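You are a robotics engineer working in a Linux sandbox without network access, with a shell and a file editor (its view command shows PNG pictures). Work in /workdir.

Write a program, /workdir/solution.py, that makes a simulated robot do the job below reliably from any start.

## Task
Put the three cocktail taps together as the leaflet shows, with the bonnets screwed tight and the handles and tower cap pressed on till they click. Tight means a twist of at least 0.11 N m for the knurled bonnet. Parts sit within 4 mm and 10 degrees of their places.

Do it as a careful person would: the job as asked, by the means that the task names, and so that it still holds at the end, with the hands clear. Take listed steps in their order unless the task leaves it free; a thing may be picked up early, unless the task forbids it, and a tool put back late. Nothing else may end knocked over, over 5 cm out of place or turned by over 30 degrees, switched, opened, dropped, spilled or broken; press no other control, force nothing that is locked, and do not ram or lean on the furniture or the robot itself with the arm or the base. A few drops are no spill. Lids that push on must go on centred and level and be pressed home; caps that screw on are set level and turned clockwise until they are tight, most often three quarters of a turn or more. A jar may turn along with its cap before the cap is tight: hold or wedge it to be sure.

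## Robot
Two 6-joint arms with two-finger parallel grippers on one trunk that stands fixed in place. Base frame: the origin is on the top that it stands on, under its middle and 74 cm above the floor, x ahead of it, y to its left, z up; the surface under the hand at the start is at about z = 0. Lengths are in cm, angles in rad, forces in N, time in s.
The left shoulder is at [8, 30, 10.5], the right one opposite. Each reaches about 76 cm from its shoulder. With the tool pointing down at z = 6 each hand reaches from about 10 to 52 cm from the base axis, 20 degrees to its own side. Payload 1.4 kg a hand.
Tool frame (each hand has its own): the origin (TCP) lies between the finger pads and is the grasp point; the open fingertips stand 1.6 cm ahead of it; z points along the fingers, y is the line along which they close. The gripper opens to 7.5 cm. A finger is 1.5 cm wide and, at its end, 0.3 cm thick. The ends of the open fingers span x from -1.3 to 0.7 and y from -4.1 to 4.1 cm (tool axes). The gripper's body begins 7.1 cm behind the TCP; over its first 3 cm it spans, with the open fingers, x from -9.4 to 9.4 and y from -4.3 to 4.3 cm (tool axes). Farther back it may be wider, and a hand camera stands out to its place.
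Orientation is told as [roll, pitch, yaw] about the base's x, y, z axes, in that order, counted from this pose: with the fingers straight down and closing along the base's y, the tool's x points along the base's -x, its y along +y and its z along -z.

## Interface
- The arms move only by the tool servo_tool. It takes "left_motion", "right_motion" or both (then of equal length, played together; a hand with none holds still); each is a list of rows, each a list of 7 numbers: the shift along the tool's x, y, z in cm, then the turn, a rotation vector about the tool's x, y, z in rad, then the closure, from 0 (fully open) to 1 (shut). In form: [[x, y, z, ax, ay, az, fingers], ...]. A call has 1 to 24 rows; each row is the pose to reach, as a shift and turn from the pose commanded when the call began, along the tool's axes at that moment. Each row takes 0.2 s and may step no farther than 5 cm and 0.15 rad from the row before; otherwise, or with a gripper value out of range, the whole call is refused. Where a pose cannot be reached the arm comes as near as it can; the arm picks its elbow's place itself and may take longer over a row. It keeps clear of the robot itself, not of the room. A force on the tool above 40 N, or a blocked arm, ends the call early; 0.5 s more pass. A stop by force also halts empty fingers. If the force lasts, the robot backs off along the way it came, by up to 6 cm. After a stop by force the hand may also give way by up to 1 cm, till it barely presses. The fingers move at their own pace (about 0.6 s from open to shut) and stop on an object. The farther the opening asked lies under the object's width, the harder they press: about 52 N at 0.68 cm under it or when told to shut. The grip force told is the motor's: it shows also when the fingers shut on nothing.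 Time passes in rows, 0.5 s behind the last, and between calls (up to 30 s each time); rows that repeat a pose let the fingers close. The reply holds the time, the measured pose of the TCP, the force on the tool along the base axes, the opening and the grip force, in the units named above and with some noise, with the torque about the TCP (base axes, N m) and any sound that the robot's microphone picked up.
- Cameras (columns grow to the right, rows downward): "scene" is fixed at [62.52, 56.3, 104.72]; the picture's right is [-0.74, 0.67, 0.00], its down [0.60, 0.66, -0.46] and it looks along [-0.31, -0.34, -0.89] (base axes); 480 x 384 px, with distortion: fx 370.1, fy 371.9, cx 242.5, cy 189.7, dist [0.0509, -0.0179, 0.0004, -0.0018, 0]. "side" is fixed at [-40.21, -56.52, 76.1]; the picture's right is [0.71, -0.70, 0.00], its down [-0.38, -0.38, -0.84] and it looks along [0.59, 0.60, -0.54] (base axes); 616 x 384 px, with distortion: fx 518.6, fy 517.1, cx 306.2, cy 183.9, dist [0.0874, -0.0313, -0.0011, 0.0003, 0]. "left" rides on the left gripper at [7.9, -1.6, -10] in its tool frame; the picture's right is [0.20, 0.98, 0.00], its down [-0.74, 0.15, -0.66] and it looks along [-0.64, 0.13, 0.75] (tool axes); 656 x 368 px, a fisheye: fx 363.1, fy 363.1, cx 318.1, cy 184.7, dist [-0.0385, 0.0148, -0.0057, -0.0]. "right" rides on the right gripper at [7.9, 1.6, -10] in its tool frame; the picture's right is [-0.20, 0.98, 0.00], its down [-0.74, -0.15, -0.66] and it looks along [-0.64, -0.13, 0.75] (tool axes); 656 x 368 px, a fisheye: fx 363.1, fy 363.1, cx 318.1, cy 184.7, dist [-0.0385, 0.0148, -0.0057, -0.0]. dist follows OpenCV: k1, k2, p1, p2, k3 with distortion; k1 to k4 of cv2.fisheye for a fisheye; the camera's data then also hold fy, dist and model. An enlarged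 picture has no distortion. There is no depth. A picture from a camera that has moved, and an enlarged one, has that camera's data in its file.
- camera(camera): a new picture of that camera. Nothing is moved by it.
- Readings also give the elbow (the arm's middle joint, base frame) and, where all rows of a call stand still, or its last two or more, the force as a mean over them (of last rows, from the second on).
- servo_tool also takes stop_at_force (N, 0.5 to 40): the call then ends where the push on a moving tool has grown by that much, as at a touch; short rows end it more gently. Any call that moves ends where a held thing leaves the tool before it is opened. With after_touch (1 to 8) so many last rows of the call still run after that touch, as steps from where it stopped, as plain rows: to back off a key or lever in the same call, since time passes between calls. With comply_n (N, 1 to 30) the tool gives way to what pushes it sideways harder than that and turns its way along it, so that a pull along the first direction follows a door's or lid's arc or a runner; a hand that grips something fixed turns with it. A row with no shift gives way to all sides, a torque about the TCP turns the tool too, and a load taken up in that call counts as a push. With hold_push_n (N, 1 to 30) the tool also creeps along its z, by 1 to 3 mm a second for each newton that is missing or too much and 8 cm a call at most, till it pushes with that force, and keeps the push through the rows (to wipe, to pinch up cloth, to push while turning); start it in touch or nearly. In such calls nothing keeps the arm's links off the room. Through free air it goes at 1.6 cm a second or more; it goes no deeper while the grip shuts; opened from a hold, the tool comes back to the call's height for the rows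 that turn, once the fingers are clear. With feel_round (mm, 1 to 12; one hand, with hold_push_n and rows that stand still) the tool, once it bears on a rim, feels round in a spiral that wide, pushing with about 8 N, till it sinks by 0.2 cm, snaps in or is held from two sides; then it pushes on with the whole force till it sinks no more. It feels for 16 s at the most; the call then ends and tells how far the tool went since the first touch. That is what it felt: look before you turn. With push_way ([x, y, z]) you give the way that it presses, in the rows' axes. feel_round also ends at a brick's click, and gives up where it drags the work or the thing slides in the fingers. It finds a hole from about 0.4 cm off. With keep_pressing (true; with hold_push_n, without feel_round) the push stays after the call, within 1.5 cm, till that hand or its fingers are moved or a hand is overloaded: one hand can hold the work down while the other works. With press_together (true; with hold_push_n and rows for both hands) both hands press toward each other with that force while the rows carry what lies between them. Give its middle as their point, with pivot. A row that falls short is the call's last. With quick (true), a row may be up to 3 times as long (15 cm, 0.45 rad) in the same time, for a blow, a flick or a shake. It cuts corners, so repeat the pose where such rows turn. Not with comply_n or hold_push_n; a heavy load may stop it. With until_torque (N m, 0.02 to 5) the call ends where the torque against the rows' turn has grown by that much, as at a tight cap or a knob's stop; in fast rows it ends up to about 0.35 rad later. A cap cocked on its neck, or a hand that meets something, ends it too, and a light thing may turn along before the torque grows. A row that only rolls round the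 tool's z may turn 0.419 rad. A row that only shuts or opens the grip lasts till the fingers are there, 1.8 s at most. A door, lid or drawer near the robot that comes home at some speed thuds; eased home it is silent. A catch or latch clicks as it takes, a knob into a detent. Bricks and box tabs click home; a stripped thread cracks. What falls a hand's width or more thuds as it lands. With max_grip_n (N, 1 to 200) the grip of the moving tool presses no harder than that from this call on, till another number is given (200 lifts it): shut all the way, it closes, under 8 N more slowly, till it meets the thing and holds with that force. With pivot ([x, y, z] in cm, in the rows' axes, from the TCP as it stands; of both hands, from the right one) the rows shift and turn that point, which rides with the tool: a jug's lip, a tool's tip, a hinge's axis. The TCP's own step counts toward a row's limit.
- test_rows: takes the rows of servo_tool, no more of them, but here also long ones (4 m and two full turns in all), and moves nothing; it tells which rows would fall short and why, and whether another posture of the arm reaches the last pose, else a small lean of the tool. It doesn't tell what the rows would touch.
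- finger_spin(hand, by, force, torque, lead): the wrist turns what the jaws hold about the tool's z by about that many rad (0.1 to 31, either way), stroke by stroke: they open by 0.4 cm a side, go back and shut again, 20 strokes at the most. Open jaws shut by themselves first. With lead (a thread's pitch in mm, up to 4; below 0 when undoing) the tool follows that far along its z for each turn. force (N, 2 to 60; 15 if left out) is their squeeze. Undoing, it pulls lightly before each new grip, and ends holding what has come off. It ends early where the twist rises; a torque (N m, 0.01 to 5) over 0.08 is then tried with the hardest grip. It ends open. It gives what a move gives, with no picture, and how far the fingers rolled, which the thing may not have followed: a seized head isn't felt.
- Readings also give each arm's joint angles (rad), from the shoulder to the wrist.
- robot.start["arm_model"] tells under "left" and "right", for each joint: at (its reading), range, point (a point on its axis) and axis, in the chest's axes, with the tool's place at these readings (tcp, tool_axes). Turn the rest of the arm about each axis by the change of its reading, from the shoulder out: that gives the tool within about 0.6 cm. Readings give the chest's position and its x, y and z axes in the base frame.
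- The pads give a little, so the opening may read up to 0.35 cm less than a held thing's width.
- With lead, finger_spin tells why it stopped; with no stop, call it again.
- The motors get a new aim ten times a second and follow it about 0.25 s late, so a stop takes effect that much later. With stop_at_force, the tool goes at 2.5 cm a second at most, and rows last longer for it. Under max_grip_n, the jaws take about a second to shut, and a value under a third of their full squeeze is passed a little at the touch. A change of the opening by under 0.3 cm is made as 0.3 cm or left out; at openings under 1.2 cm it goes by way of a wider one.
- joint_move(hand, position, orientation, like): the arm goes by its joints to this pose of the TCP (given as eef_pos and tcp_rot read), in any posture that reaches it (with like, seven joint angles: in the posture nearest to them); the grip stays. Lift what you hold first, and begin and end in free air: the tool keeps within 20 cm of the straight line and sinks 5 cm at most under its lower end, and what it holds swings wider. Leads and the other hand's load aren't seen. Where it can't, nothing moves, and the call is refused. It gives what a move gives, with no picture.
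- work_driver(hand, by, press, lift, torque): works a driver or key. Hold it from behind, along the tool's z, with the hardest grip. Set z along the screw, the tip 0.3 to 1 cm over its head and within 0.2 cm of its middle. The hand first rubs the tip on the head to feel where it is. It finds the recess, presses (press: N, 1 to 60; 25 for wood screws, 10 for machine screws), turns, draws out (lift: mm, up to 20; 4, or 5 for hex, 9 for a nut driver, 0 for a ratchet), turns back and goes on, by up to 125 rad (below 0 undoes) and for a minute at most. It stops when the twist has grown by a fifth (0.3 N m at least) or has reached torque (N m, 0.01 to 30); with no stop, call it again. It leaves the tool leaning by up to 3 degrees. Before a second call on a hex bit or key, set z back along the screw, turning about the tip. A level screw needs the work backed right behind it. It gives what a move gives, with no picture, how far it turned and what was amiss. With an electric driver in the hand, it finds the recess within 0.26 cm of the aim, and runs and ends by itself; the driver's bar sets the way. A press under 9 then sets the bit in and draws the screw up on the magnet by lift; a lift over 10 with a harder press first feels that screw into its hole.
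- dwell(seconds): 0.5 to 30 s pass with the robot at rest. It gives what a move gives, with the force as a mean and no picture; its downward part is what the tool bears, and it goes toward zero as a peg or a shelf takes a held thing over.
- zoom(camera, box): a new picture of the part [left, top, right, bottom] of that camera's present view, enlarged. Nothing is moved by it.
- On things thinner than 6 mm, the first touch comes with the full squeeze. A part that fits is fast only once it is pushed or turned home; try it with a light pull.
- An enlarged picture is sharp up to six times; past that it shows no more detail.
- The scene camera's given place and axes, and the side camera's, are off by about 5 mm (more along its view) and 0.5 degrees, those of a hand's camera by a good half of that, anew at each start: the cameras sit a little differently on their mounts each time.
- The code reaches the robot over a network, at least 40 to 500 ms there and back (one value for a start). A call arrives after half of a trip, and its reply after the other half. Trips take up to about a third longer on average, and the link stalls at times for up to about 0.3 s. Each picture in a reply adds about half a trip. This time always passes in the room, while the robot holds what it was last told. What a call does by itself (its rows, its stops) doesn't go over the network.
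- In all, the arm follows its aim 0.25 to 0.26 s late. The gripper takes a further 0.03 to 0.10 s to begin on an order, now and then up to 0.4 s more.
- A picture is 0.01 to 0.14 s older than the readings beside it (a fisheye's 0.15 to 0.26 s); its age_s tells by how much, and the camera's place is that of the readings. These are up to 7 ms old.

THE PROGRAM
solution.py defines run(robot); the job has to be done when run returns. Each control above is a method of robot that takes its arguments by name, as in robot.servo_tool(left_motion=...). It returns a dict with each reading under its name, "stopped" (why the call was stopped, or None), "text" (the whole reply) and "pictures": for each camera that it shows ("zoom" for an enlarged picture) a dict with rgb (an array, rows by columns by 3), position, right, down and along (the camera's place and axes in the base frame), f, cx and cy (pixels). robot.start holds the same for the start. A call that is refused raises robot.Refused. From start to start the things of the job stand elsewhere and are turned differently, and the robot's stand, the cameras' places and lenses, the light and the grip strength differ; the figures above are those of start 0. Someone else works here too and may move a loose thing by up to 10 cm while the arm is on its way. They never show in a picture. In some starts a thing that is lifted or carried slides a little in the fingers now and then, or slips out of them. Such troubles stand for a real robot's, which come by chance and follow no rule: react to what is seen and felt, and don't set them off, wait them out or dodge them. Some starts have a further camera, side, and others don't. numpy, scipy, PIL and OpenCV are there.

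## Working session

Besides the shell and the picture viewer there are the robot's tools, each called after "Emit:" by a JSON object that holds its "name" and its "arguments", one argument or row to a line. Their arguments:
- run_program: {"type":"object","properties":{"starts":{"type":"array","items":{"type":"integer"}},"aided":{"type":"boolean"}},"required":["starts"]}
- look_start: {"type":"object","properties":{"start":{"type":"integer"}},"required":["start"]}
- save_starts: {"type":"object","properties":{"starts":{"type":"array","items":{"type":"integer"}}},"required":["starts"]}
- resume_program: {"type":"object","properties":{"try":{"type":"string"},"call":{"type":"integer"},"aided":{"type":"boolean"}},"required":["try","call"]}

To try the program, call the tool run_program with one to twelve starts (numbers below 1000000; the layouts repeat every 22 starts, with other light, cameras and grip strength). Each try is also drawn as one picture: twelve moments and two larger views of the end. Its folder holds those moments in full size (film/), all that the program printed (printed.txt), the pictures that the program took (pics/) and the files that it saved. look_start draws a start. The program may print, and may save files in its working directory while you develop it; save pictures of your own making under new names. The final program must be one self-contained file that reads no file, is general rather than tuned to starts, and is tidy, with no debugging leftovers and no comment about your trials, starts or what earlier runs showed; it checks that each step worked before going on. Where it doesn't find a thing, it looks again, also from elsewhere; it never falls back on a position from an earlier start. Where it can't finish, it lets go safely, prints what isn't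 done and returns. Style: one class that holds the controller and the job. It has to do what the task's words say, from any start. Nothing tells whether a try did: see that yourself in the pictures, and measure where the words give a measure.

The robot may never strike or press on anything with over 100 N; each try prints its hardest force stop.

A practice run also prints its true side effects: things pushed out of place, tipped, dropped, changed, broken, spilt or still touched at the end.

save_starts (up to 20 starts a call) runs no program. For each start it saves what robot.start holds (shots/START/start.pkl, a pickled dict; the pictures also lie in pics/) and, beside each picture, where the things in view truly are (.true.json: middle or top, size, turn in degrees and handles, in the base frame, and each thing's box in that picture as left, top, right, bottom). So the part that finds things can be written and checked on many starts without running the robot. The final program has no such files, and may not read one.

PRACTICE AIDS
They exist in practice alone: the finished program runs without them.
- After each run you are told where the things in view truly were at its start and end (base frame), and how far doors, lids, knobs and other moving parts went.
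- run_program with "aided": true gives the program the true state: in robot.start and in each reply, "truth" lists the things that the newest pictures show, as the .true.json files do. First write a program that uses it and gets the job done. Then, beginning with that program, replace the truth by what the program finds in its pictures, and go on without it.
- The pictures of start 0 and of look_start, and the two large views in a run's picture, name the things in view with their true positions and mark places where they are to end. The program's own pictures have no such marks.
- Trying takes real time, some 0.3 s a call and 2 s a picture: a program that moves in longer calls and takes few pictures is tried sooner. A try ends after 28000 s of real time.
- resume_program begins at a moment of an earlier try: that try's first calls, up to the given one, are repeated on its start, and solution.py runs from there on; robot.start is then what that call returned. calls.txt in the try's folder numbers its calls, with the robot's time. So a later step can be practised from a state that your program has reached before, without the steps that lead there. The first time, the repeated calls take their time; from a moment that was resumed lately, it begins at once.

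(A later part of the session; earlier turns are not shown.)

```bash
cd /workdir && cat src/c_shapes.py src/d_motion.py
```

```text
# ---------------------------------------------------------------- the things

def fingers(width):
    """The gripper's fingers in the tool frame."""
    tip, corner = ($t0x, 0, $t0z), ($b0x, 0, $b0z)
    back = [($a0x, $a0y, $a0z), ($a1x, $a1y, $a1z), ($a2x, $a2y, $a2z)]
    slant = [($b1x, $b1y, $b1z), ($b2x, $b2y, $b2z)]
    pieces = ([tip, corner, *back[:2], slant[0], (0.45, 0, -0.7), (-0.6, 0.15, 1.5), (-2.4, 0.05, -0.6)],
              [*back[1:], slant[1], (0.45, 0, -0.7), (-2.4, 0.05, -0.6), (0.4, 0.4, -6), (0.4, 2.4, -6),
               (-7, 0.6, -6), (-7, 2.3, -6)])
    finger = shape(solids=[ConvexHull(p).equations * [1, 1, 1, -1] for p in pieces],
                   lines=[(tip, corner), (tip, back[0]), back[:2], back[1:], slant])
    hand = joined(*[(np.diag([1, k, 1, 1]) @ shift(y=width / 2), finger) for k in (1, -1)])
    hand.solids.append(block((-9.7, -6.3, -12), (1.1, 6.3, -6.0)))
    return hand


TAPS = (7.8, 0.0, -7.8)
NECK_X, NECK_Z, SLOT_X, SLOT_Z, COLUMN_Z, SEAT_X, PLATE_Z = $fx, 19.4, $sx, $sz, $colz, $seatx, 0.6
BADGES = ("red", "orange", "green")
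RACK_ROW = {"green": 7.0, "red": 0.0, "orange": -7.0}


def tower_shape():
    top = [(-4.8, y, 18.5) for y in (-9.8, -5.5, -2.5, 2.5, 5.5, 9.8)]
    sides = [(x, y, 16.6) for x in (-6.6, -3.0) for y in (-10, -5, -3, 3, 5, 10)]
    column = [(2.6 * np.cos(a), 2.6 * np.sin(a), z) for a in np.arange(6) * 60 * DEG for z in (4, 10)]
    body = shape(
        solids=[cone($cr, 0, $cr, COLUMN_Z, 20), block((-3.2, -1.6, 15), (-1, 1.6, 18.4))],
        lines=frame(SEAT_X - $seata, SEAT_X + $seata, -$seatb, $seatb, $seatz),
        rings=[ring(Z * COLUMN_Z, $cr), ring(Z * COLUMN_Z, $cri), ring(Z * $footz, $fr)]
        + [ring((x, y, PLATE_Z), 0.48) for x in ($wx0, $wx1) for y in ($wy, -$wy)],
        cones=[(Z * 2, Z * 19.9, $cr, $cr)],
        paint=[("brass", p) for p in top + sides + column]
        + [("dark", (x, y, PLATE_Z)) for x in (-15, -9, 1) for y in (-10, -5, 5, 10)])
    tap = shape(
        solids=[block((SLOT_X - $sw, -$sl, 18), (SLOT_X + $sw, $sl, SLOT_Z)),
                rod((NECK_X, 0, 16.5), (NECK_X, 0, NECK_Z), $fro, 12), rod((-6.5, 0, 16.4), (-11.4, 0, 16.4), 1.2),
                rod((-6.5, 0, 16.4), (-7.7, 0, 16.4), 1.6), rod((-11.2, 0, 16.4), (-12.5, 0, 15.3), 0.9, 6),
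                rod((-12.6, 0, 15.6), (-13.07, 0, 12.3), 0.55, 8)],
        lines=frame(SLOT_X - $hw, SLOT_X + $hw, -$hl, $hl, SLOT_Z)
        + frame(SLOT_X - $sw, SLOT_X + $sw, -$sl, $sl, SLOT_Z),
        rings=[ring((NECK_X, 0, NECK_Z), r) for r in ($fro, $fri)],
        cones=[((NECK_X, 0, 17.7), (NECK_X, 0, NECK_Z - 0.1), $fro, $fro),
               (($sp0x, 0, 14.4), ($sp1x, 0, 12.6), $sp0r, $sp0r)])
    bar = rounded(($bx0, -$by, $bz0), ($bx1, $by, $bz1), $br)
    plate = rounded(($px0, -$py, $pz0), ($px1, $py, PLATE_Z), $pr)
    return joined(*[(np.eye(4), s) for s in (body, bar, plate)], *[(shift(y=y), tap) for y in TAPS])


def badge_shape(colour):
    disc = lathe([(0, -$dt), ($dr, -$dt), ($dr, $dt), (0, $dt)],
                 [(colour, (x, y, z)) for x, y in ((1.5, 0), (-1.5, 0), (1.2, 1.2), (-1.2, -1.2)) for z in (0.4, -0.4)])
    tab = shape(solids=[block((-0.25, -$tabw, 0), (0.25, $tabw, 1.7))],
                lines=[((x, y, 0.2), (x, y, 1.6)) for x in (-0.25, 0.25) for y in (-$tabw, $tabw)]
                + frame(-$tabt, $tabt, -$tabb, $tabb, $tabz))
    return joined((shift(z=$dz) @ turn(1, np.pi / 2), disc), (np.eye(4), tab))


def rack_shape():
    board = shape(solids=[block((-$rx0, -$ry, 0), ($rx1, $ry, 1.4))],
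                  lines=frame(-$rx0, $rx1, -$ry, $ry, 1.4) + frame(-$rx2, $rx3, -$ry2, $ry2, 0),
                  paint=[("wood", (x, y, 1.4)) for x in (-6, -2.7, 2.7, 6) for y in (-9.5, -3.5, 3.5, 9.5)])
    holder = shape(solids=[block((-0.75, -1.45, 1.4), (0.75, 1.45, $holdz))])
    return joined((np.eye(4), board), *[(shift(y=y), holder) for y in RACK_ROW.values()])


def tray_shape():
    a, b, h = $traya, $trayb, 2.2
    walls = [block((-a, -b, 0), (a, b, 0.1))] + [block((x - 0.06, -b, 0), (x + 0.06, b, h)) for x in (a, -a)] \
        + [block((-a, y - 0.06, 0), (a, y + 0.06, h)) for y in (b, -b)]
    rim = [((x, 0.6 - b, h), (x, b - 0.6, h)) for x in (a, -a)] + [((0.6 - a, y, h), (a - 0.6, y, h)) for y in (b, -b)]
    return shape(solids=walls, lines=rim + frame(-$trayc, $trayc, -$trayd, $trayd, $trayz))


def grate_shape():
    a, b, h = $ga, $gb, 1.8
    bars = shape(solids=[block((-a, -b, 1.1), (a, b, h))]
                 + [block((x - 0.15, -b, 0), (x + 0.15, b, h)) for x in (a - 0.15, 0.15 - a)],
                 lines=frame(-a, a, -b, b, $gh) + [((x, -b, 0), (x, b, 0)) for x in (a, -a)],
                 paint=[("dark", (x, y, h)) for x in (-3, 0, 3) for y in np.linspace(-10.5, 10.5, 8)])
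    tab = rounded((-$gta, -$gtb, 1.8), ($gta, $gtb, $gtz), 0.15)
    return joined((np.eye(4), bars), (shift(y=$gty), tab), (shift(y=-$gty), tab))


def leaflet_shape():
    corners = [(0, -21, 0.3), (0, 21, 0.3), (14.85, 21, 26), (14.85, -21, 26)]
    return shape(solids=[ConvexHull(corners + [(17, 21, 0), (17, -21, 0)]).equations * [1, 1, 1, -1]],
                 lines=zip(corners, corners[1:] + corners[:1]),
                 paint=[("white", (14.85 * k, y, 0.4 + 25.7 * k)) for k in (0.03, 0.5, 0.97) for y in (-20, -9, 9, 20)])


SHAPES = {
    "leaflet": leaflet_shape(),
    "tower": tower_shape(), "rack": rack_shape(), "tray": tray_shape(), "grate": grate_shape(),
    **{colour: badge_shape(colour) for colour in BADGES},
    "cap": lathe([(0, 0), ($c0r, 0), ($c0r, $c0z), ($c1r, $c0z), ($c1r, $c1z), ($c2r, $c2z), (0.5, $c3z), (0, $c3z)],
                 [("brass", (x, y, 2.7)) for x in (-1.2, 1.2) for y in (-1.2, 1.2)]),
    "lever": lathe([(0, 0), ($l0r, 0), ($l1r, $l1z), ($l1r, $l2z), ($l2r, $l3z), ($l2r, $l4z), ($l3r, 4.6), (0, 4.6)]),
    "bush": lathe([(0, 0), ($ur2, 0), ($ur, $uz0), ($ur, $uz), ($ur2, $uH), ($uh, $uH), ($uh - 0.05, 0.95)],
                  [("white", (x, y, 1.0)) for x in (-0.5, 0.5) for y in (-0.5, 0.5)]),
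    "bonnet": lathe([(0, 0), ($nr, 0), ($nr, $nz), ($nr2, 2.2), ($nh, 2.2), ($nh, 2.0)]),
    "handle": lathe([(0, 0), ($h0r, 0), ($h0r, $h0z), ($h1r, $h0z), ($h2r, $h2z), ($h3r, $h3z), ($h4r, $h4z), ($h5r, 8.2),
                     (0, 8.2)]),
}
HULLS = {kind: np.vstack([edges(s, eye, 1.5)[0] for eye in ((50, 0, 40), (-50, 0, -40))]) for kind, s in SHAPES.items()}
BOUNDS = {kind: np.percentile(points, (0, 100), axis=0) + [[-0.5], [0.5]] for kind, points in HULLS.items()}
TABLE = np.array([[-38.0, -52.0], [33.0, 58.0]])       # the top about the tower; walls stand behind and to the left


def holds(height, point, tilts, best, yaws=(0,), y=0.0):
    """Ways to hold a thing, with the tool's point (x, z) on its axis at a height: (cost, tool pose)."""
    return [(0.03 * abs(tilt - best), shift(0, y, height) @ pointing(tilt, yaw) @ shift(-point[0], 0, -point[1]))
            for tilt in tilts for yaw in yaws]


def part(holds, width, squeeze, rise, depth, turns=36):
    """width: between the fingers; rise: lifts it free; depth: how far it goes in; turns: its symmetry."""
    return Record(holds=holds, width=width, opening=min(width + 2.2, 7.5), squeeze=squeeze, rise=rise, depth=depth,
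                  turns=turns)


PARTS = {
    "cap": part(holds(0.9, (0.2, 1.5), range(10, 50, 5), 20), 5.4, 60, 3, 0.85),
    "lever": part(holds(2.5, (0.1, 1.5), range(15, 60, 5), 25), 0.8, 40, 3, 1.5),
    "bush": part(holds(0.38, (0.2, 1.5), range(15, 50, 5), 25), 1.9, 25, 3, 3.2),
    "bonnet": part(holds(0.5, (0.2, 1.5), range(15, 50, 5), 25), 2.9, 40, 3, 3.6),
    "handle": part(holds(5.2, (0.0, 1.4), range(25, 70, 5), 35), 2.36, 60, 4, 1.5),
    **{colour: part(holds(3.8, (0.0, 1.5), range(15, 60, 5), 30, (90, -90)), 0.7, 40, 3.5, 1.3, 1)
       for colour in BADGES},
}


class Setback(Exception):
    """A step did not go as planned and has to be tried anew."""


class TapAssembly:
    """The controller of the two arms and the job."""

    def __init__(self, robot):
        self.robot = robot
        self.reply = robot.start
        self.random = np.random.default_rng(0)
        self.sounds = []
        self.stand = np.eye(4)      # the robot's base frame in the world
        self.cameras = [Record(name=name, lens=picture)
                        for name, picture in robot.start["pictures"].items() if name not in SIDE]
        self.things = []
        self.room = []
        self.arms = []
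        for hand in SIDE:
            arm = Record(name=hand, lens=robot.start["pictures"][hand], width=7.5, squeeze=None, held=None,
                         flaws=USUAL_FLAWS, sights=[])
            arm.read = read_pose(robot.start, hand)
            arm.eye = arm.camera = inv(self.footing(arm) @ arm.read) @ make_view(arm.lens).pose     # true and as told
            self.arms.append(arm)

    # ------------------------------------------------------------ where the arms truly are

    @staticmethod
    def footing(arm):
        return shift(6, 30 * SIDE[arm.name])

    def foot(self, arm, flaws):
        return self.stand @ self.footing(arm) @ twist(flaws[:6])

    @staticmethod
    def bend(q, flaws):
        """How far the joints truly stand from their readings: offsets, and sag under the links' weight."""
        return np.r_[0, flaws[6:11]] + gravity_torques(q) @ (np.eye(4, 6, 1) * flaws[11:, None])

    def frames(self, arm, q, flaws=None):
        flaws = arm.flaws if flaws is None else flaws
        foot = self.foot(arm, flaws)
        return [foot @ F for F in chain(q + self.bend(q, flaws))]

    @staticmethod
    def joints(arm):
        return solve_joints(arm.read)

    def tool(self, arm):
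        return self.frames(arm, self.joints(arm))[6]

    def joints_for(self, arm, poses):
        """The readings at which the tool truly stands at these poses."""
        true = q = solve_joints(inv(self.foot(arm, arm.flaws)) @ poses)
        for _ in range(2):
            q = true - self.bend(q, arm.flaws)
        return q

    def learn(self, arm, view, seen, truly, doubt):
        """Refits the arm's flaws, given that a thing that truly stands at a pose, within doubt, was seen."""
        cover = inv(seen.info + np.diag([0.01] * 3 + [1.0] * 3)) + np.diag(np.square(doubt))
        arm.sights.append((view.joints, inv(self.frames(arm, view.joints)[6]) @ seen.pose, inv(truly),
                           inv(np.linalg.cholesky(cover))))
        q, in_tool, back, weight = (np.array(v) for v in zip(*arm.sights))

        def misfit(flaws):
            off = weight @ untwist(back @ self.frames(arm, q, flaws)[6] @ in_tool)[..., None]
            return np.r_[off.ravel(), (flaws - USUAL_FLAWS) / FLAW_SPREAD]

        arm.flaws = least_squares(misfit, arm.flaws, x_scale=FLAW_SPREAD, loss="soft_l1", f_scale=2, max_nfev=20).x

    # ------------------------------------------------------------ keeping clear

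    def balls(self, arm, q, width, load=None):
        """Middles (posture, ball, xyz) and radii of the balls that make up an arm and its load."""
        F = self.frames(arm, q)
        groups = [(6, hand_balls(arm.name, width))] + [(i, np.array(b)) for i, b in LINK_BALLS.items()]
        if load is not None:
            points = apply(load.grip, HULLS[load.kind])
            groups.append((6, np.c_[points, np.full(len(points), 0.1)]))
        middles = [b[:, :3] @ np.swapaxes(F[i][:, :3, :3], 1, 2) + F[i][:, None, :3, 3] for i, b in groups]
        return np.concatenate(middles, 1), np.concatenate([b[:, 3] for _, b in groups])

    def clearance(self, arm, q, width, load=None, but=(), finesse=1.0, alone=False):
        """The least gap between the arm and anything else in each posture, joint limits included.
        The fingers' gap counts finesse times."""
        gap = np.nan_to_num(150 * np.minimum(q - LIMITS[0], LIMITS[1] - q).min(1), nan=-9.0)
        ok = gap > 0
        if not ok.any():
            return gap
        middles, radii = self.balls(arm, q[ok], width, load)
        far = middles[..., 2].copy()
        for S in self.room:
            far = np.minimum(far, (middles @ S[:, :3].T - S[:, 3]).max(2))
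        for thing in self.things:
            if thing is arm.held or any(thing is b for b in but):
                continue
            local = apply(inv(thing.pose), middles)
            lo, hi = BOUNDS[thing.kind]
            near = np.maximum(lo - local, local - hi).max(2) < radii + 3
            if near.any():
                far[near] = np.minimum(far[near], distance(local[near], SHAPES[thing.kind].solids))
        for other in self.arms:
            if other is not arm and not alone:
                their, sizes = self.balls(other, self.joints(other)[None], other.width, other.held)
                near = np.maximum(their[0].min(0) - middles, middles - their[0].max(0)).max(2) < 12
                far[near] = np.minimum(far[near], (cdist(middles[near], their[0]) - sizes - 2).min(1, initial=99))
        far -= radii
        far[:, :FINGER_BALLS] *= finesse
        upper = np.flatnonzero(radii == LINK_BALLS[1][0][3])
        hand = middles[:, FINGER_BALLS:upper[0], None] - middles[:, None, upper]
        own = (norm(hand, axis=3) - radii[FINGER_BALLS:upper[0], None] - radii[upper]).min((1, 2))
        gap[ok] = np.minimum(np.minimum(gap[ok], far.min(1)), own)
        return gap

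    def route(self, arm, start, goal):
        """Postures between which the arm goes freely from start to goal."""
        ends = np.array([start, goal])
        slack = self.clearance(arm, ends, arm.width, arm.held) - 0.15

        def furthest(a, b):
            q = np.linspace(a, b, 2 + int(norm((b - a) * LEVERS) / 1.5))
            away = norm((q[:, None] - ends) * LEVERS, axis=2)
            blocked = self.clearance(arm, q, arm.width, arm.held) < np.minimum((slack + 0.12 * away).min(1), 2.2)
            return (q[max(blocked.argmax() - 2, 0)], False) if blocked.any() else (b, True)

        def grow(tree, target):
            i = norm((np.array([node[-1] for node in tree]) - target) * LEVERS, axis=1).argmin()
            q, there = furthest(tree[i][-1], target)
            tree.append(tree[i] + [q])
            return there

        if furthest(start, goal)[1]:
            return [start, goal]
        trees = [[start]], [[goal]]
        for n in range(900):
            ours, theirs = trees[n % 2], trees[1 - n % 2]
            middle = start + self.random.random() * (goal - start)
            grow(ours, np.clip(middle + self.random.normal(size=6) * min(0.2 + n / 200, 0.9), *LIMITS))
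            if grow(theirs, ours[-1][-1]):
                break
        else:
            raise Setback("no free way for the %s arm" % arm.name)
        path = trees[0][-1] + trees[1][-1][-2::-1]
        for _ in range(2):
            dense = [q for a, b in zip(path, path[1:]) for q in np.linspace(a, b, 3, endpoint=False)] + [path[-1]]
            path, i = [dense[0]], 0
            while i < len(dense) - 1:
                i = next((j for j in range(len(dense) - 1, i + 1, -1) if furthest(dense[i], dense[j])[1]), i + 1)
                path.append(dense[i])
            path.reverse()
        return path

    # ------------------------------------------------------------ moving

    def call(self, name, **arguments):
        reply = getattr(self.robot, name)(**arguments)
        if "t" in reply:
            self.reply = reply
            for arm in self.arms:
                arm.read = read_pose(reply, arm.name)
        self.sounds += [line for line in reply["text"].splitlines() if line.startswith("heard")]
        return reply

    def play(self, arm, poses, **options):
        """Sends poses in the arm's own frame as rows. Gives why the arm stopped short, if it did."""
        closure = 1 - (arm.width if arm.squeeze is None else arm.squeeze) / 7.5
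        aim = arm.read
        for i in range(0, len(poses), 24):
            rows = [[*map(float, untwist(inv(aim) @ P)), float(closure)] for P in poses[i:i + 24]]
            reply = self.call("servo_tool", **{arm.name + "_motion": rows}, **options)
            aim = poses[i:i + 24][-1]
            stop = reply["stopped"] or next((k for k in reply if "out of reach" in k), None)
            if stop:
                return stop
        return None

    def travel(self, arm, goal):
        """Goes to a posture by a free way."""
        path = self.route(arm, self.joints(arm), goal)
        self.swing(arm, path)

    def swing(self, arm, path):
        q = np.vstack([np.linspace(a, b, 2 + int(norm((b - a) * LEVERS) / 0.3)) for a, b in zip(path, path[1:])])
        poses = chain(q)[6]
        steps = untwist(inv(poses[:-1]) @ poses[1:])
        way = np.r_[0, np.maximum(norm(steps[:, :3], axis=1) / 3.0, norm(steps[:, 3:], axis=1) / 0.11).cumsum()]
        marks = np.linspace(0, way[-1], 2 + int(way[-1]))[1:]
        rows = list(poses[np.searchsorted(way, marks - 1e-9)])
        stop = self.play(arm, rows + rows[-1:] * 2)
        if stop:
            raise Setback("the %s arm stopped on its way: %s" % (arm.name, stop))

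    def slide(self, arm, goal, step=1.0, rest=2, **options):
        """Moves the tool straight to a pose in the world. Gives why it stopped short, if it did."""
        q = self.joints_for(arm, goal)
        if not ((q > LIMITS[0] - 0.005) & (q < LIMITS[1] + 0.005)).all():
            raise Setback("a pose is out of the %s arm's reach" % arm.name)
        rows = list(line(arm.read, chain(q)[6], step, 0.06)[1:])
        return self.play(arm, rows + rows[-1:] * rest, **options)

    def open_to(self, arm, width):
        if arm.squeeze is not None or abs(width - arm.width) > 0.05:
            arm.width, arm.squeeze = width, None
            self.play(arm, [arm.read] * 2)
```

```bash
cd /workdir && cat src/e_look.py src/f_work.py
```

```text
    # ------------------------------------------------------------ looking

    def zoom(self, camera, middle, reach):
        size = np.array(camera.lens["rgb"].shape[1::-1])
        middle = np.clip(np.array([camera.lens["cx"], camera.lens["cy"]]) + middle, 45, size - 45)
        reach = np.minimum(reach, np.minimum(middle, size - middle))
        reply = self.call("zoom", camera=camera.name, box=[float(v) for v in np.r_[middle - reach, middle + reach]])
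        return make_view(reply["pictures"]["zoom"])

    def snap(self, arm, point, half):
        """An enlarged picture by the arm's camera that takes in half a width about a point in the world."""
        x, y, z = apply(inv(self.tool(arm) @ arm.eye), point)
        f, r = arm.lens["f"], np.hypot(x, y)
        angle = np.arctan2(r, z)
        angle *= 1 + sum(k * angle ** (2 * i + 2) for i, k in enumerate(arm.lens["dist"]))
        view = self.zoom(arm, f * angle * np.array([x, y]) / r, max(45, f * np.arctan2(half, np.hypot(r, z))))
        view.told = inv(self.footing(arm)) @ view.pose
        arm.read = view.told @ inv(arm.camera)
        view.arm, view.joints, view.width = arm, self.joints(arm), self.reply[arm.name + "_width"]
        return view

    def overview(self, camera, point, half):
        """The same by a camera that stands in the room."""
        x, y, z = apply(inv(camera.pose), point)
        scale = camera.lens["f"] / z
        view = self.zoom(camera, np.array([x, y]) * scale, max(30, half * scale))
        view.pose = camera.pose
        return view

    def situate(self, view, but=()):
        """Sets a view into the world as it is known now, with all that may hide something in it."""
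        view.screens = [S for thing in self.things if not any(thing is b for b in but)
                        for S in moved(self.pose_of(thing), SHAPES[thing.kind].solids)]
        for arm in self.arms:
            F = self.frames(arm, self.joints(arm))
            if arm is view.arm:
                view.pose = F[6] @ arm.eye
            else:
                ends = [F[i][:3, 3] for i in range(5)] + [apply(F[6], (-4.35, 0, -7))]
                view.screens += [rod(a, b, 3.8, 6) for a, b in zip(ends, ends[1:])]
            view.screens += moved(F[6], fingers(self.reply[arm.name + "_width"]).solids)
        return view

    def pose_of(self, thing):
        return next((self.tool(arm) @ thing.grip for arm in self.arms if arm.held is thing), thing.pose)

    def viewpoints(self, arm, point, near, far, gap=2.5, count=4000):
        """Free postures in which the arm's camera has a point before it, and where the camera then is."""
        tilt, yaw, roll, u, v, depth = self.random.uniform((-25, 0, -25, -0.25, -0.35, near),
                                                           (65, 360, 25, 0.25, 0.05, far), (count, 6)).T
        rays = np.c_[u, v, np.ones(count)]
        poses = pointing(tilt, yaw) @ turn(0, roll * DEG)
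        in_tool = apply(arm.eye, rays * (depth / norm(rays, axis=1))[:, None])
        poses[:, :3, 3] = point - (poses[:, :3, :3] @ in_tool[..., None])[..., 0]
        q = self.joints_for(arm, poses)
        ok = self.clearance(arm, q, arm.width, arm.held) > gap
        return q[ok], (poses[ok] @ arm.eye)[:, :3, 3]

    def parking(self, arm):
        return np.array([0.35 * SIDE[arm.name], -0.55, 1.55, 1.55, 0.0, 0.0])

    def use(self, arm):
        """Takes the other arm out of the way."""
        for other in self.arms:
            if other is not arm and np.abs(self.joints(other) - self.parking(other)).max() > 0.1:
                self.travel(other, self.parking(other))

    def find_tower(self):
        """Sets the world frame on the tower, as the room's cameras show it."""
        views, tower = [self.zoom(camera, 0, 999) for camera in self.cameras], SHAPES["tower"]
        poses = [shift(x, y) @ turn(2, a * DEG) for x in (25, 55) for y in (-30, 0, 30) for a in range(0, 360, 12)]
        close = [search(tower, [M @ turn(2, a * DEG) for a in range(-9, 10, 3)], views, square(2.5, 0.5), 0.5)[0]
                 for _, M in search(tower, poses, views, square(15, 1.5), 1.5, 4, 6)]
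        M = max(close, key=lambda found: found[0])[1]
        seen = [fit(tower, M, [view], [1, 1, 0.7, 0.01, 0.01, 0.03], (3, 2, 1, 0.8)) for view in views]
        if max(s.match for s in seen) < 0.5:
            raise Setback("the tower was not found")
        self.stand = inv(levelled(max(seen, key=lambda s: s.match).pose, 0))
        for camera, view, s in zip(self.cameras, views, seen):
            camera.pose = (inv(s.pose) if s.match > 0.5 else self.stand) @ view.pose
        self.things = [Record(kind="tower", pose=np.eye(4))]
        self.room = [np.array([[-1.0, 0, 0, -TABLE[1][0]]]), np.array([[0, -1.0, 0, -TABLE[1][1]]])] \
            + moved(self.stand, [cone(4.5, 0, 4.5, 12), cone(3, 0, 3, 120)]
                    + [S for y in (30, -30) for S in moved(shift(6, y), [cone(5.5, 0, 5.5, 14.5)])])

    def gauge_camera(self, arm):
        """Finds how the camera sits on its mount, from its own fingers."""
        for _ in range(3):
            view = self.snap(arm, apply(self.tool(arm), (0, 0, -0.8)), 7)
            view.pose = arm.camera = inv(read_pose(self.call("dwell", seconds=0.5), arm.name)) @ view.told
            seen = fit(fingers(view.width), np.eye(4), [view], [0.3] * 3 + [0.005] * 3, (16, 10, 6, 3, 1.5, 0.8),
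                       arm.camera)
            if seen.match > 0.7:
                arm.eye = inv(seen.pose) @ arm.camera
                return
            self.swing(arm, [self.joints(arm), self.joints(arm) - [0, 0, 0, 0.15, 0, 0]])
        raise Setback("the %s hand's camera does not show its fingers" % arm.name)

    def sight_tower(self, arm):
        """Takes a picture of the whole tower and learns the arm's flaws from it."""
        tower, pivot = SHAPES["tower"], shift(-7, 0, 10)
        view = self.situate(self.snap(arm, pivot[:3, 3], 22), self.things[:1])
        ray = pivot[:3, 3] - view.pose[:3, 3]
        ray /= norm(ray)
        across = np.cross(ray, Z) / norm(np.cross(ray, Z))
        offsets = square(6, 0.6) @ [across, np.cross(ray, across), ray]
        starts = []
        for roll, depth in product((-6, -3, 0, 3, 6), (-1.5, 0, 1.5)):
            M = pivot @ twist(np.r_[depth * ray, roll * DEG * ray]) @ inv(pivot)
            table = scores(tower, M, [view], offsets, 0.6)
            starts.append((table.max(), shift(*offsets[table.argmax()]) @ M))
        starts.sort(key=lambda s: -s[0])
        seen = max((fit(tower, M, [view], [2] * 3 + [0.1] * 3, (8, 5, 3, 2, 1.2, 0.8), pivot) for _, M in starts[:4]),
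                   key=lambda s: s.match)
        if seen.match > 0.72:
            seen.pose = seen.pose @ pivot
            self.learn(arm, view, seen, pivot, [0.05] * 3 + [0.002] * 3)
        return seen.match > 0.72

    def gauge_arm(self, arm):
        """Looks at the tower from postures that differ much, to learn where the hand truly is."""
        self.use(arm)
        q, eyes = self.viewpoints(arm, (-7, 0, 11), 24, 42, gap=4.5)
        q = q[eyes[:, 2] > 22]
        far = 200 - norm((q - self.joints(arm)) * LEVERS, axis=1)
        for n in range(min(8, len(q))):
            goal = q[far.argmax()]
            self.travel(arm, goal)
            self.sight_tower(arm)
            if len(arm.sights) >= 4:
                return
            far = np.minimum(far if n else np.inf, norm((q - goal) * [1, 1, 1, 1, 1, 0.5], axis=1))
        if len(arm.sights) < 2:
            raise Setback("the %s hand's camera does not find the tower" % arm.name)

    # ------------------------------------------------------------ taking things

    def freedom(self, arm, poses, width, but, lifts):
        """Rates tool poses by the room about the arm, there and with the hand raised and drawn back."""
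        q = self.joints_for(arm, np.array([shift(z=up) @ poses @ shift(z=-back) for up, back in lifts]))
        rating = np.full(len(poses), -9.0)
        ok = ((q > LIMITS[0] + 0.03) & (q < LIMITS[1] - 0.03)).all((0, 2))
        if ok.any():
            gap = self.clearance(arm, q[:, ok].reshape(-1, 6), width, but=but, finesse=12, alone=True)
            strain = np.square(2 * (q[0, ok] - LIMITS.mean(0)) / (LIMITS[1] - LIMITS[0])) @ [0.2, 0.2, 0.2, 0, 0.5, 0.4]
            gap = gap.reshape(len(lifts), -1).min(0)
            rating[ok] = np.where(gap > 0.3, 1 + np.minimum(gap, 2.5) - 0.5 * strain, gap - 0.3)
        return rating

    def best_pose(self, arm, thing, at, hold, lifts):
        """Of the tool poses that hold a thing at a place in the same way, the best: (rating, pose)."""
        part = PARTS[thing.kind]
        poses = at @ turn(2, np.arange(part.turns) * 2 * np.pi / part.turns) @ hold
        rating = self.freedom(arm, poses, part.opening, [thing], lifts)
        return rating.max(), poses[rating.argmax()]

    def choose_grip(self, thing, goal):
        """The arm and the hold (the tool's pose in the thing's frame) that suit both the thing and its goal."""
        part, options = PARTS[thing.kind], []
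        for arm, (cost, hold) in product(self.arms, part.holds):
            take, _ = self.best_pose(arm, thing, thing.pose, hold, [(0, 0), (3, 3), (part.rise, 0)])
            if take > 0:
                put, _ = self.best_pose(arm, thing, goal, hold, [(0, 0), (part.depth + 1.5, 0), (1, 3)])
                options.append((min(take, put) + 0.2 * max(take, put) - cost, put, arm, hold))
        _, put, arm, hold = max(options, key=lambda option: option[0], default=(0, 0, None, None))
        if put <= 0:
            raise Setback("no arm can carry the %s to its place" % thing.kind)
        return arm, hold

    def inspect(self, arm, thing, reach):
        """Looks closely at a standing thing. Gives its fit."""
        lo, hi = BOUNDS[thing.kind]
        middle = shift(*(lo + hi) / 2)
        view = self.situate(self.snap(arm, (thing.pose @ middle)[:3, 3], norm(hi - lo) / 2 + reach), [thing])
        yaws = (0,) if PARTS[thing.kind].turns > 2 else (-4, 0, 4)
        return track(SHAPES[thing.kind], [thing.pose @ turn(2, a * DEG) for a in yaws], view, reach,
                     [1, 1, 0.3, 0.01, 0.01, 0.1 if len(yaws) > 1 else 1e-4], middle, level=True)

    def fetch(self, arm, thing, hold):
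        part = PARTS[thing.kind]
        self.use(arm)
        self.open_to(arm, part.opening)
        _, pose = self.best_pose(arm, thing, thing.pose, hold, [(0, 0), (3, 3), (part.rise, 0)])
        hold = inv(thing.pose) @ pose
        self.travel(arm, self.joints_for(arm, shift(z=3) @ pose @ shift(z=-3)))
        seen = self.inspect(arm, thing, 1.5)
        if seen.match < 0.5:
            raise Setback("the %s is not where it was" % thing.kind)
        pose = seen.pose @ hold
        self.approach(arm, pose, (1.2, 0.5, 0), 0.08)
        thing.grip = inv(self.tool(arm)) @ seen.pose
        self.grasp(arm, part.width, part.squeeze)
        arm.held = thing
        self.slide(arm, shift(z=part.rise) @ self.tool(arm), step=0.6)

    def approach(self, arm, pose, heights, tolerance):
        """Comes down on a pose in stages, each of which takes out what the joints' friction left over."""
        for height in heights:
            self.slide(arm, shift(z=height) @ pose, step=0.7)
        for _ in range(3):
            off = self.tool(arm)[:3, 3] - pose[:3, 3] - Z * heights[-1]
            if norm(off * [1, 1, 0.6]) < tolerance:
                return
            self.slide(arm, shift(z=heights[-1]) @ pose)

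    def grasp(self, arm, width, squeeze):
        arm.squeeze = 0.0
        self.play(arm, [arm.read] * 3, max_grip_n=squeeze)
        if not -0.45 < self.reply[arm.name + "_width"] - width < 0.25:
            raise Setback("the fingers closed on %.1f cm, not on %.1f cm" % (self.reply[arm.name + "_width"], width))

    # ------------------------------------------------------------ placing things

    def measure_grip(self, arm):
        """Finds from a picture how the thing lies in the hand."""
        thing = arm.held
        lo, hi = BOUNDS[thing.kind]
        middle, pose = shift(*(lo + hi) / 2), self.pose_of(thing)
        view = self.situate(self.snap(arm, (pose @ middle)[:3, 3], norm(hi - lo) / 2), [thing])
        tool = self.tool(arm)
        seen = track(SHAPES[thing.kind], [pose], view, 0.4, [0.2, 0.1, 0.2, 0.02, 0.04, 0.01],
                     inv(thing.grip) @ shift(z=1))
        if seen.match < 0.3:
            raise Setback("the %s does not show in the hand" % thing.kind)
        thing.grip = inv(tool) @ seen.pose

    def sight_place(self, arm, point):
        """Gives the tower's pose as this arm sees it from close by a point."""
        view = self.situate(self.snap(arm, point, 10), self.things[:1])
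        seen = track(SHAPES["tower"], [np.eye(4)], view, 0.8, [0.5] * 3 + [0.015] * 3, shift(*point))
        if seen.match < 0.6:
            raise Setback("the tower does not show as it should")
        return seen.pose

    def hover(self, arm, goal):
        """Brings the held thing just over its goal. Gives the tool's pose with the thing at its goal."""
        thing = arm.held
        part = PARTS[thing.kind]
        _, pose = self.best_pose(arm, thing, goal, inv(thing.grip), [(0, 0), (part.depth + 1.5, 0), (1, 3)])
        goal = pose @ thing.grip
        self.travel(arm, self.joints_for(arm, shift(z=part.depth + 1.5) @ pose))
        self.measure_grip(arm)
        self.slide(arm, shift(z=part.depth + 0.8) @ goal @ inv(thing.grip), step=0.4)
        pose = self.sight_place(arm, goal[:3, 3] + Z * part.depth) @ goal @ inv(thing.grip)
        self.approach(arm, pose, (part.depth + 0.5, part.depth + 0.25), 0.06)
        return pose

    def press(self, arm, force, **options):
        """Pushes straight down with a force."""
        return self.play(arm, [arm.read] * 4, hold_push_n=force, push_way=[*map(float, -self.tool(arm)[2, :3])],
                         **options)

    def release(self, arm, pose):
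        thing, arm.held = arm.held, None
        thing.pose = pose
        self.open_to(arm, PARTS[thing.kind].opening)
        self.slide(arm, shift(z=1) @ self.tool(arm) @ shift(z=-3.5))

    def choose_stroke(self, thing):
        """The arm and the tool poses, 5 degrees apart, of the longest clockwise stroke on a thing."""
        options = []
        for arm, (cost, hold) in product(self.arms, PARTS[thing.kind].holds):
            poses = shift(*thing.pose[:3, 3]) @ turn(2, -np.arange(-36, 72) * 5 * DEG) @ hold
            free = self.freedom(arm, poses, PARTS[thing.kind].opening, [thing], [(0, 0), (1.5, 0)]) > 1.6
            ends = np.flatnonzero(np.diff(np.r_[False, free, False])).reshape(-1, 2)
            options += [(min(b - a, 20) - 10 * cost + (b - a) / 10, arm, poses[a:b]) for a, b in ends if b - a > 5]
        if not options:
            raise Setback("no arm can turn the %s" % thing.kind)
        _, arm, poses = max(options, key=lambda option: option[0])
        spare = max(len(poses) - 20, 0) // 2
        return arm, poses[spare:spare + 20]

    def follow(self, arm, poses, **options):
        """Moves the tool through poses in the world."""
        return self.play(arm, list(chain(self.joints_for(arm, poses))[6]), **options)
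```

```bash
cd /workdir && cat build.py devrun.py x1.py x2.py x3.py dev.py show.py ed.py; ls runs; ls shots/0 shots/0/pics
```

```text
import sys,re,json,glob
par=json.load(open('/workdir/params.json'))
src=''.join(open(f).read() for f in sorted(glob.glob('/workdir/src/*.py')))
src=re.sub(r'\$(\w+)',lambda m:repr(round(float(par[m.group(1)]),2)),src)
for f in sys.argv[1:]: src+='\n'+open('/workdir/'+f).read()
open('/workdir/solution.py','w').write(src); compile(src,'solution.py','exec'); print(src.count('\n'),'lines')

import pickle,time,traceback
np.set_printoptions(suppress=True,precision=2,linewidth=200)
class Proxy:
    def __init__(s,r): s.r=r; s.start=r.start; s.Refused=r.Refused; s.log=[]; s.n=0
    def __getattr__(s,name):
        def f(**kw):
            r=getattr(s.r,name)(**kw); s.n+=1
            s.log.append((s.n,name,kw,{k:v for k,v in r.items() if k!='pictures'})); return r
        return f
_fit=fit; FITS=[]
def fit(s,M,views,spread,widths=(6,3,1.5,.8),pivot=np.eye(4)):
    r=_fit(s,M,views,spread,widths,pivot)
    FITS.append(dict(n=getattr(views[0],'n',None),s=s,M0=M,M=r.pose,match=r.match,count=r.count,C=views[0].pose.copy(),screens=views[0].screens,who=sys._getframe(1).f_code.co_name)); return r
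_track=track
def track(s,poses,view,*a,**k):
    n=len(FITS); r=_track(s,poses,view,*a,**k); del FITS[n:]; who=sys._getframe(1).f_code.co_name
    FITS.append(dict(n=getattr(view,'n',None),s=s,M0=poses[len(poses)//2],M=r.pose,match=r.match,count=r.count,C=view.pose.copy(),screens=view.screens,who=who))
    M0=poses[len(poses)//2]@a[2]; M=r.pose@a[2]
    if DEV: DEV[0].say(who,'match',r.match,r.count,'moved mm',((M[:3,3]-M0[:3,3])*10).round(1),'deg',(untwist(M@inv(M0))[3:]/DEG).round(1))
    return r
import sys
DEV=[]; STATE=None
class Dev(TapAssembly):
    def __init__(s,robot):
        s.px=Proxy(robot); s.out=open('log.txt','w'); s.snaps=[]; s.t0=time.time()
        if STATE:
            import glob
            f=glob.glob('/workdir/runs/%03d_*/state_%d.pkl'%STATE)[0]
            vars(s).update(pickle.load(open(f,'rb'))); [setattr(a,'name',a.hand) for a in s.arms if hasattr(a,'hand')]; s.robot=s.px; s.px.n=STATE[1]; s.call('dwell',seconds=.5)
        else: super().__init__(s.px)
    def truth(s,name):
        T=[t for t in next(e[3]['truth'] for e in s.px.log[::-1] if e[3].get('truth')) if name in t['name']]
        return [(s.stand@shift(*t['centre'][:2],t['foot_top_z'][0])@turn(2,(t['yaw']+90)*DEG),t) for t in T]
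    def call(s,name,**kw):
        r=super().call(name,**kw)
        if name!='zoom':
            x=[l for l in r['text'].split('\n') if not l.startswith(('left_','right_','chest','t:')) and 'joints allow' not in l]
            if x: s.say('   >',{k:v for k,v in kw.items() if 'motion' not in k and k!='push_way'},x)
        return r
    def off(s,arm,pose,tag=''):
        T=s.tool(arm); s.say(tag,'off mm',((T[:3,3]-pose[:3,3])*10).round(1),'deg',(untwist(T@inv(pose))[3:]/DEG).round(1),'F',s.reply[arm.name+'_wrist_force'],'T',s.reply[arm.name+'_ft_torque'],'w',s.reply[arm.name+'_width'],s.reply[arm.name+'_gripper_force'])
    def approach(s,arm,pose,heights,tolerance):
        super().approach(arm,pose,heights,tolerance); s.off(arm,pose,'approach')
    def say(s,*a):
        print(f"[{s.px.n} {s.reply['t']:.0f}s]",*[np.round(x,2) if isinstance(x,(float,np.floating)) else x for x in a],file=s.out); s.out.flush()
    def snap(s,arm,point,half):
        v=super().snap(arm,point,half); v.n=s.px.n
        s.snaps.append(dict(n=v.n,hand=arm.name,joints=v.joints,told=v.told,width=v.width,eye=arm.eye,flaws=arm.flaws,stand=s.stand,held=arm.held and (arm.held.kind,arm.held.grip))); return v
    def overview(s,camera,point,half):
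        v=super().overview(camera,point,half); v.n=s.px.n; return v
    def learn(s,arm,view,seen,truly,doubt):
        super().learn(arm,view,seen,truly,doubt); s.say('learn',arm.name,seen.match,untwist(inv(truly)@seen.pose)*np.r_[1,1,1,[1/DEG]*3])
    def dump(s):
        arms=[{k:v for k,v in vars(a).items() if k!='lens'} for a in s.arms]
        pickle.dump(dict(log=s.px.log,fits=FITS,snaps=s.snaps,arms=arms,stand=s.stand,things=s.things),open('log.pkl','wb'))
    def checkpoint(s,tag):
        st={k:v for k,v in vars(s).items() if k not in('robot','px','out','snaps','t0','reply')}
        pickle.dump(st,open(f'state_{s.px.n}.pkl','wb')); s.say('checkpoint',tag,round(time.time()-s.t0))
def run(robot):
    d=Dev(robot); DEV.append(d)
    try: experiment(d)
    except Exception: d.say(traceback.format_exc()); print(traceback.format_exc()[-600:])
    d.dump(); print('calls',d.px.n,'real',round(time.time()-d.t0))
NAMES={'drip tray':'tray','drip grate':'grate','negroni':'red','spritz':'orange','mojito':'green','lever':'lever','bush':'bush','bonnet':'bonnet','handle':'handle','cap':'cap'}
def tower_truth(d,zmin=15):
    T=next(e[3]['truth'] for e in d.px.log[::-1] if e[3].get('truth'))
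    d.say('TRUTH',[(t['name'].split()[-1],t['centre'],t['foot_top_z'],t['yaw'],t['tilt']) for t in T if t['centre'][2]>zmin])
def pick_of(d,kind,i=0): return [t for t in d.things if t.kind==kind and t.pose[2,3]<10][i]
def carry(d,thing,goal):
    arm,hold=d.choose_grip(thing,goal); d.say(thing.kind,arm.name,np.arccos(-hold[2,2])/DEG)
    d.fetch(arm,thing,hold); d.off(arm,d.tool(arm),'lifted'); d.checkpoint('held')
    pose=d.hover(arm,goal); d.checkpoint('over'); return arm,pose
def experiment(d):
    for arm in d.arms:
        arm.flaws=USUAL_FLAWS.copy(); q=d.joints(arm); g=d.parking(arm); d.swing(arm,[q,np.r_[q[0],g[1:]],g])
    n=d.px.n
    d.find_tower(); d.say('stand',untwist(inv(d.stand))); d.say([k for k in d.px.log[-1][3]])
    d.room.append(block((-99,-99,0),(99,99,9))); d.room.append(block((12,2,0),(40,56,31)))
    for arm in d.arms:
        d.gauge_camera(arm); d.say('mount',untwist(arm.eye@inv(arm.camera))); d.gauge_arm(arm); d.say(arm.flaws*np.r_[1,1,1,[1/DEG]*12])
    d.checkpoint('gauged')
    arm=d.arms[1]
    P=shift(-10,0,27)@pointing(50,55); d.travel(arm,d.joints_for(arm,P))
    def rep(tag): 
        e=untwist(inv(arm.aim)@read_pose(d.reply,'right')); d.say(tag,(arm.aim[:3,:3]@e[:3]*10).round(1),(e[3:]/DEG).round(2),'dq',((d.joints(arm)-solve_joints(arm.aim))/DEG).round(2),d.reply['right_wrist_force'])
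    rep('arrive')
    for i in range(6): d.call('dwell',seconds=.5); rep('dwell')
    for i in range(3): d.call('dwell',seconds=3); rep('dwell3')
    for dx in ((.1,0,0),(.2,0,0),(.1,0,0),(0,0,0),(0,.1,0),(0,.2,0),(0,.1,0),(0,0,0),(0,0,-.2),(0,0,-.4),(0,0,-.6),(0,0,-1),(0,0,-2),(0,0,-3),(0,0,0),(0,0,-3)):
        d.slide(arm,shift(*dx)@P,step=.3); rep(str(dx))
    for f in (2,4,6):
        d.slide(arm,P); st=d.slide(arm,shift(z=-3)@P,step=.3,rest=0,stop_at_force=f); rep(f'force {f} {st}')
STATE=(17,237)
def tt(d,name):
    return [(t['centre'],t['yaw'],t['tilt']) for t in d.px.log[-1][3]['truth'] if name in t['name'] and t['centre'][2]>15]
def put(d,thing,goal,name,force):
    arm,pose=carry(d,thing,goal); pt=goal[:3,3]+2*Z
    d.snap(arm,pt,3.5)
    d.slide(arm,shift(z=-.3)@pose,step=.25,stop_at_force=8); d.off(arm,pose,'down'+str(tt(d,name)))
    if d.tool(arm)[2,3]-pose[2,3]>PARTS[thing.kind].depth-.3: d.press(arm,8,feel_round=3); d.off(arm,pose,'felt'+str(tt(d,name)))
    d.snap(arm,pt,3.5); d.checkpoint('down')
    for f in force: d.press(arm,f); d.off(arm,pose,'pressed %d '%f+str(tt(d,name)))
    d.slide(arm,shift(z=.2)@d.tool(arm)); d.release(arm,goal); d.snap(arm,pt,5); d.sight_place(arm,pt); tower_truth(d); d.checkpoint('done')
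def experiment(d):
    arm=d.arms[0]; thing=[t for t in d.things if t.kind=='bonnet' and t.pose[2,3]>15][0]; arm.held=thing
    d.release(arm,shift(NECK_X,7.8,18.6)); d.snap(arm,(NECK_X,7.8,20),2.5); d.sight_place(arm,(NECK_X,7.8,20))
    put(d,pick_of(d,'cap'),shift(0,0,COLUMN_Z-.85),'cap',(10,16,22,28))
    put(d,pick_of(d,'red'),shift(SLOT_X,7.8,SLOT_Z-1.3),'negroni',(8,))
    put(d,pick_of(d,'handle'),shift(NECK_X,7.8,20.9),'handle',(10,16,22,28))
def experiment(d):
    for arm in d.arms:
        q=d.joints(arm); g=d.parking(arm); d.swing(arm,[q,np.r_[q[0],g[1:]],g])
    d.find_tower()
    for c in d.cameras:
        for x,y in product((-15,8),(-25,25)): d.overview(c,(x,y,0),24)
    d.checkpoint('surveyed')
import json,re,pickle,glob,sys,time
import numpy as np, cv2
np.set_printoptions(suppress=True,precision=3,linewidth=190)
def params(): return json.load(open('/workdir/params.json'))
def subst(src,par,nd=3): return re.sub(r'\$(\w+)',lambda m:repr(round(float(par[m.group(1)]),nd)),src)
def source(f): return open('/workdir/src/'+f).read()
exec(source('a_geom.py')+source('b_vision.py'))
def shapes(par=None):
    g=dict(globals()); exec(subst(source('c_shapes.py'),par or params(),6),g); return g
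exec(subst(source('c_shapes.py'),params()))
from tile import tile
def draw(s,M,view,im=None,k=1,col=(0,255,0),gamma=.7,spacing=5):
    if im is None: im=cv2.resize((255*(np.clip(view.rgb[:,:,::-1],0,255)/255)**gamma).astype(np.uint8),None,fx=k,fy=k,interpolation=cv2.INTER_CUBIC)
    for p in outline(s,M,view,spacing)[2]: cv2.circle(im,tuple(np.round(((p+.5)*k-.5)*16).astype(int)),14,col,-1,cv2.LINE_AA,4)
    return im
def pinhole(p,f=None,size=None):
    """remap a start picture to a pinhole one"""
    H,W=p['rgb'].shape[:2]; f=f or p['f']; w,h=size or (W,H); K=np.array([[p['f'],0,p['cx']],[0,p.get('fy',p['f']),p['cy']],[0,0,1]]); N=np.array([[f,0,w/2],[0,f,h/2],[0,0,1]])
    if p.get('model')=='fisheye': m=cv2.fisheye.initUndistortRectifyMap(K,np.array(p['dist']),np.eye(3),N,(w,h),cv2.CV_32FC1)
    else: m=cv2.initUndistortRectifyMap(K,np.array(p.get('dist',[0.]*5)),np.eye(3),N,(w,h),cv2.CV_32FC1)
    return dict(p,rgb=cv2.remap(np.ascontiguousarray(p['rgb']),*m,cv2.INTER_CUBIC,borderMode=cv2.BORDER_REPLICATE),f=f,cx=w/2,cy=h/2)
def refine(groups,free,sched=(3,3,2,2,1.5,1.5,1,1,.8,.8),pw=20,save=True):
    """groups: Records with M, items=[(maker(g)->shape, view)], spread, pivot(optional)"""
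    par=params(); n=len(free)
    for G in groups: G.M0=G.M.copy(); G.pivot=getattr(G,'pivot',np.eye(4))
    for sg in sched:
        g0=shapes(par); gs=[shapes({**par,f:par[f]+1e-4}) for f in free]
        A=np.zeros((n,n)); b=np.zeros(n); keep=[]
        for G in groups:
            rows=[]
            for mk,v in G.items:
                s=mk(g0); P,Q,uv,nr=outline(s,G.M,v,5); N=inv(v.pose)@G.M; eye=inv(N)[:3,3]; step=5*norm(eye)/v.f
                if not len(P): continue
                P0=edges(s,eye,step)[0]; idx=np.array([np.argmin(np.abs(P0-p).sum(1)) for p in P])
                g=v.f/Q[:,2:]*np.c_[nr,-(nr*Q[:,:2]).sum(1)/Q[:,2]]@N[:3,:3]; Jp=np.zeros((len(P),n))
                for j,gg in enumerate(gs):
                    P1=edges(mk(gg),eye,step)[0]
                    if P1.shape==P0.shape: Jp[:,j]=((P1-P0)[idx]*g).sum(1)/1e-4
                Jp[np.abs(Jp)>2e3]=0; g=g@G.pivot[:3,:3]
                off,w=edge_peaks(v,uv,nr,int(3*sg+2)); a=w*np.exp(-.5*(off/sg)**2); tot=a.sum(1)
                rows.append(np.c_[g,np.cross(apply(inv(G.pivot),P),g),tot/(tot+.15),(a*off).sum(1)/(tot+1e-9),Jp])
            r=np.vstack(rows); Jm,W,tgt,Jp=r[:,:6],r[:,6],r[:,7],r[:,8:]; G.match=W.mean()
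            pr=np.diag(np.square(2/np.array(G.spread))); sofar=untwist(inv(G.M0@G.pivot)@G.M@G.pivot)
            Hm=inv(Jm.T@(Jm*W[:,None])+pr); B=Jm.T@(Jp*W[:,None]); gm=Jm.T@(W*tgt)*1.3-pr@sofar
            A+=Jp.T@(Jp*W[:,None])-B.T@Hm@B; b+=Jp.T@(W*tgt)*1.3-B.T@Hm@gm; keep.append((Hm,B,gm))
        x=np.linalg.solve(A+pw*np.eye(n),b)
        for f,d in zip(free,x): par[f]=round(par[f]+float(d),4)
        for G,(Hm,B,gm) in zip(groups,keep): G.M=G.M@G.pivot@twist(Hm@(gm-B@x))@inv(G.pivot)
    print({k:round(par[k],3) for k in free}); print(np.round([G.match for G in groups],2))
    if save: json.dump(par,open('/workdir/params.json','w'))
    return shapes(par)
def setp(**kw):
    p=params(); p.update(kw); json.dump(p,open('/workdir/params.json','w'))
def base_of(h): return shift(6,30*SIDE[h])
def grid(r,step,dims=2):
    a=np.arange(-r,r+1e-6,step); return np.array([(x,y,0) for x in a for y in a])
def coarse(s,M,v,r=3,step=.4,yaws=(0,),depths=(0,)):
    """shift across the view"""
    best=(-9,M); d=apply(M,(0,0,0))-v.pose[:3,3]; d/=norm(d); u=np.cross(d,v.pose[:3,0]); u/=norm(u); off=grid(r,step)@np.array([u,np.cross(d,u),d])
    for a in yaws:
        for dd in depths:
            N=shift(*(d*dd))@M@turn(2,a*DEG); sc=scores(s,N,[v],off,step); i=sc.argmax()
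            if sc[i]>best[0]: best=(sc[i],shift(*off[i])@N)
    return best[1]
def handview(e,mount=np.eye(4)):
    h=e['h']; v=make_view(e['pic']); F=base_of(h)@read_pose(e['read'],h); v.pose=F@mount@inv(F)@v.pose; v.screens=moved(F,fingers(e['read'][h+'_width']).solids); v.tool=F; return v
def load_class():
    exec(subst(''.join(open(f).read() for f in sorted(glob.glob('/workdir/src/[d-z]*.py'))),params()),globals()); return TapAssembly
def lastrun(): return sorted(glob.glob('/workdir/runs/*'))[-1]
def state(run,n):
    T=load_class(); d=T.__new__(T); vars(d).update(pickle.load(open(glob.glob('/workdir/runs/%03d_*/state_%d.pkl'%(run,n))[0],'rb'))); [setattr(a,'name',a.hand) for a in d.arms if hasattr(a,'hand')]; return d
import sys
from dev import *
def pics(run):
    L=pickle.load(open(run+'/log.pkl','rb')); zs=[e[0] for e in L['log'] if e[1]=='zoom']
    fs=sorted(glob.glob(run+'/pics/*_zoom.png'))[-len(zs):]
    return L,dict(zip(zs,fs))
def load(f):
    j=json.load(open(f[:-4]+'.json')); j['rgb']=cv2.imread(f)[:,:,::-1]; v=make_view(j); return v
if __name__=='__main__':
    a=sys.argv[1:]; run=lastrun()
    if a and a[0].startswith('r'): run=glob.glob('/workdir/runs/%03d*'%int(a[0][1:]))[0] if '_' not in a[0] else '/workdir/runs/'+a[0][1:]; a=a[1:]
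    cols=3; w=520; raw=False
    while a and a[0][0] in 'cwx':
        if a[0][0]=='c': cols=int(a[0][1:])
        elif a[0][0]=='w': w=int(a[0][1:])
        else: raw=True
        a=a[1:]
    L,P=pics(run); ims=[]; want=[]
    for x in a:
        if '-' in x: lo,hi=map(int,x.split('-')); want+=[n for n in P if lo<=n<=hi]
        else: want.append(int(x))
    for n in (want or P):
        v=load(P[n]); k=w/max(v.size); im=cv2.resize((255*(cv2.imread(P[n])/255)**.75).astype(np.uint8),None,fx=k,fy=k,interpolation=cv2.INTER_AREA if k<1 else cv2.INTER_CUBIC); t=str(n)
        for F in L['fits']:
            if F['n']==n and not raw:
                v.pose=F['C']; v.screens=F['screens']; draw(F['s'],F['M'],v,im,k,spacing=7/k,col=(0,255,0) if F['match']>.6 else (0,0,255)); t+=' %s %.2f'%(F['who'][:7],F['match'])
        cv2.putText(im,t[:60],(4,16),0,.5,(0,255,255),1); ims.append(im)
    tile(ims,'/workdir/view/a.png',cols)
def sub(f,*pairs):
    f='/workdir/'+f; s=open(f).read()
    for a,b in pairs:
        assert s.count(a)==1,(a,s.count(a)); s=s.replace(a,b)
    open(f,'w').write(s)
def swap(f,start,end,new):
    f='/workdir/'+f; s=open(f).read(); assert s.count(start)==1,(start,s.count(start)); i=s.index(start); j=s.index(end,i+len(start)) if end else len(s)
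    open(f,'w').write(s[:i]+new+s[j:])
002_start1
003_start0
004_start6
005_start16
005_start3
005_start6
005_start9
006_start6
007_start3
007_start6
008_start6
009_start3
010_start6
011_start6
012_start6
013_start6
014_start6
015_start6
016_start6
017_start6
018_start6
019_start0
019_start1
019_start13
019_start2
019_start3
019_start4
019_start5
019_start7
019_start8
019_start9
shots/0:
pics
start.pkl

shots/0/pics:
000_left.json
000_left.png
000_left.true.json
000_right.json
000_right.png
000_right.true.json
000_scene.json
000_scene.png
000_scene.true.json
000_side.json
000_side.png
000_side.true.json
```

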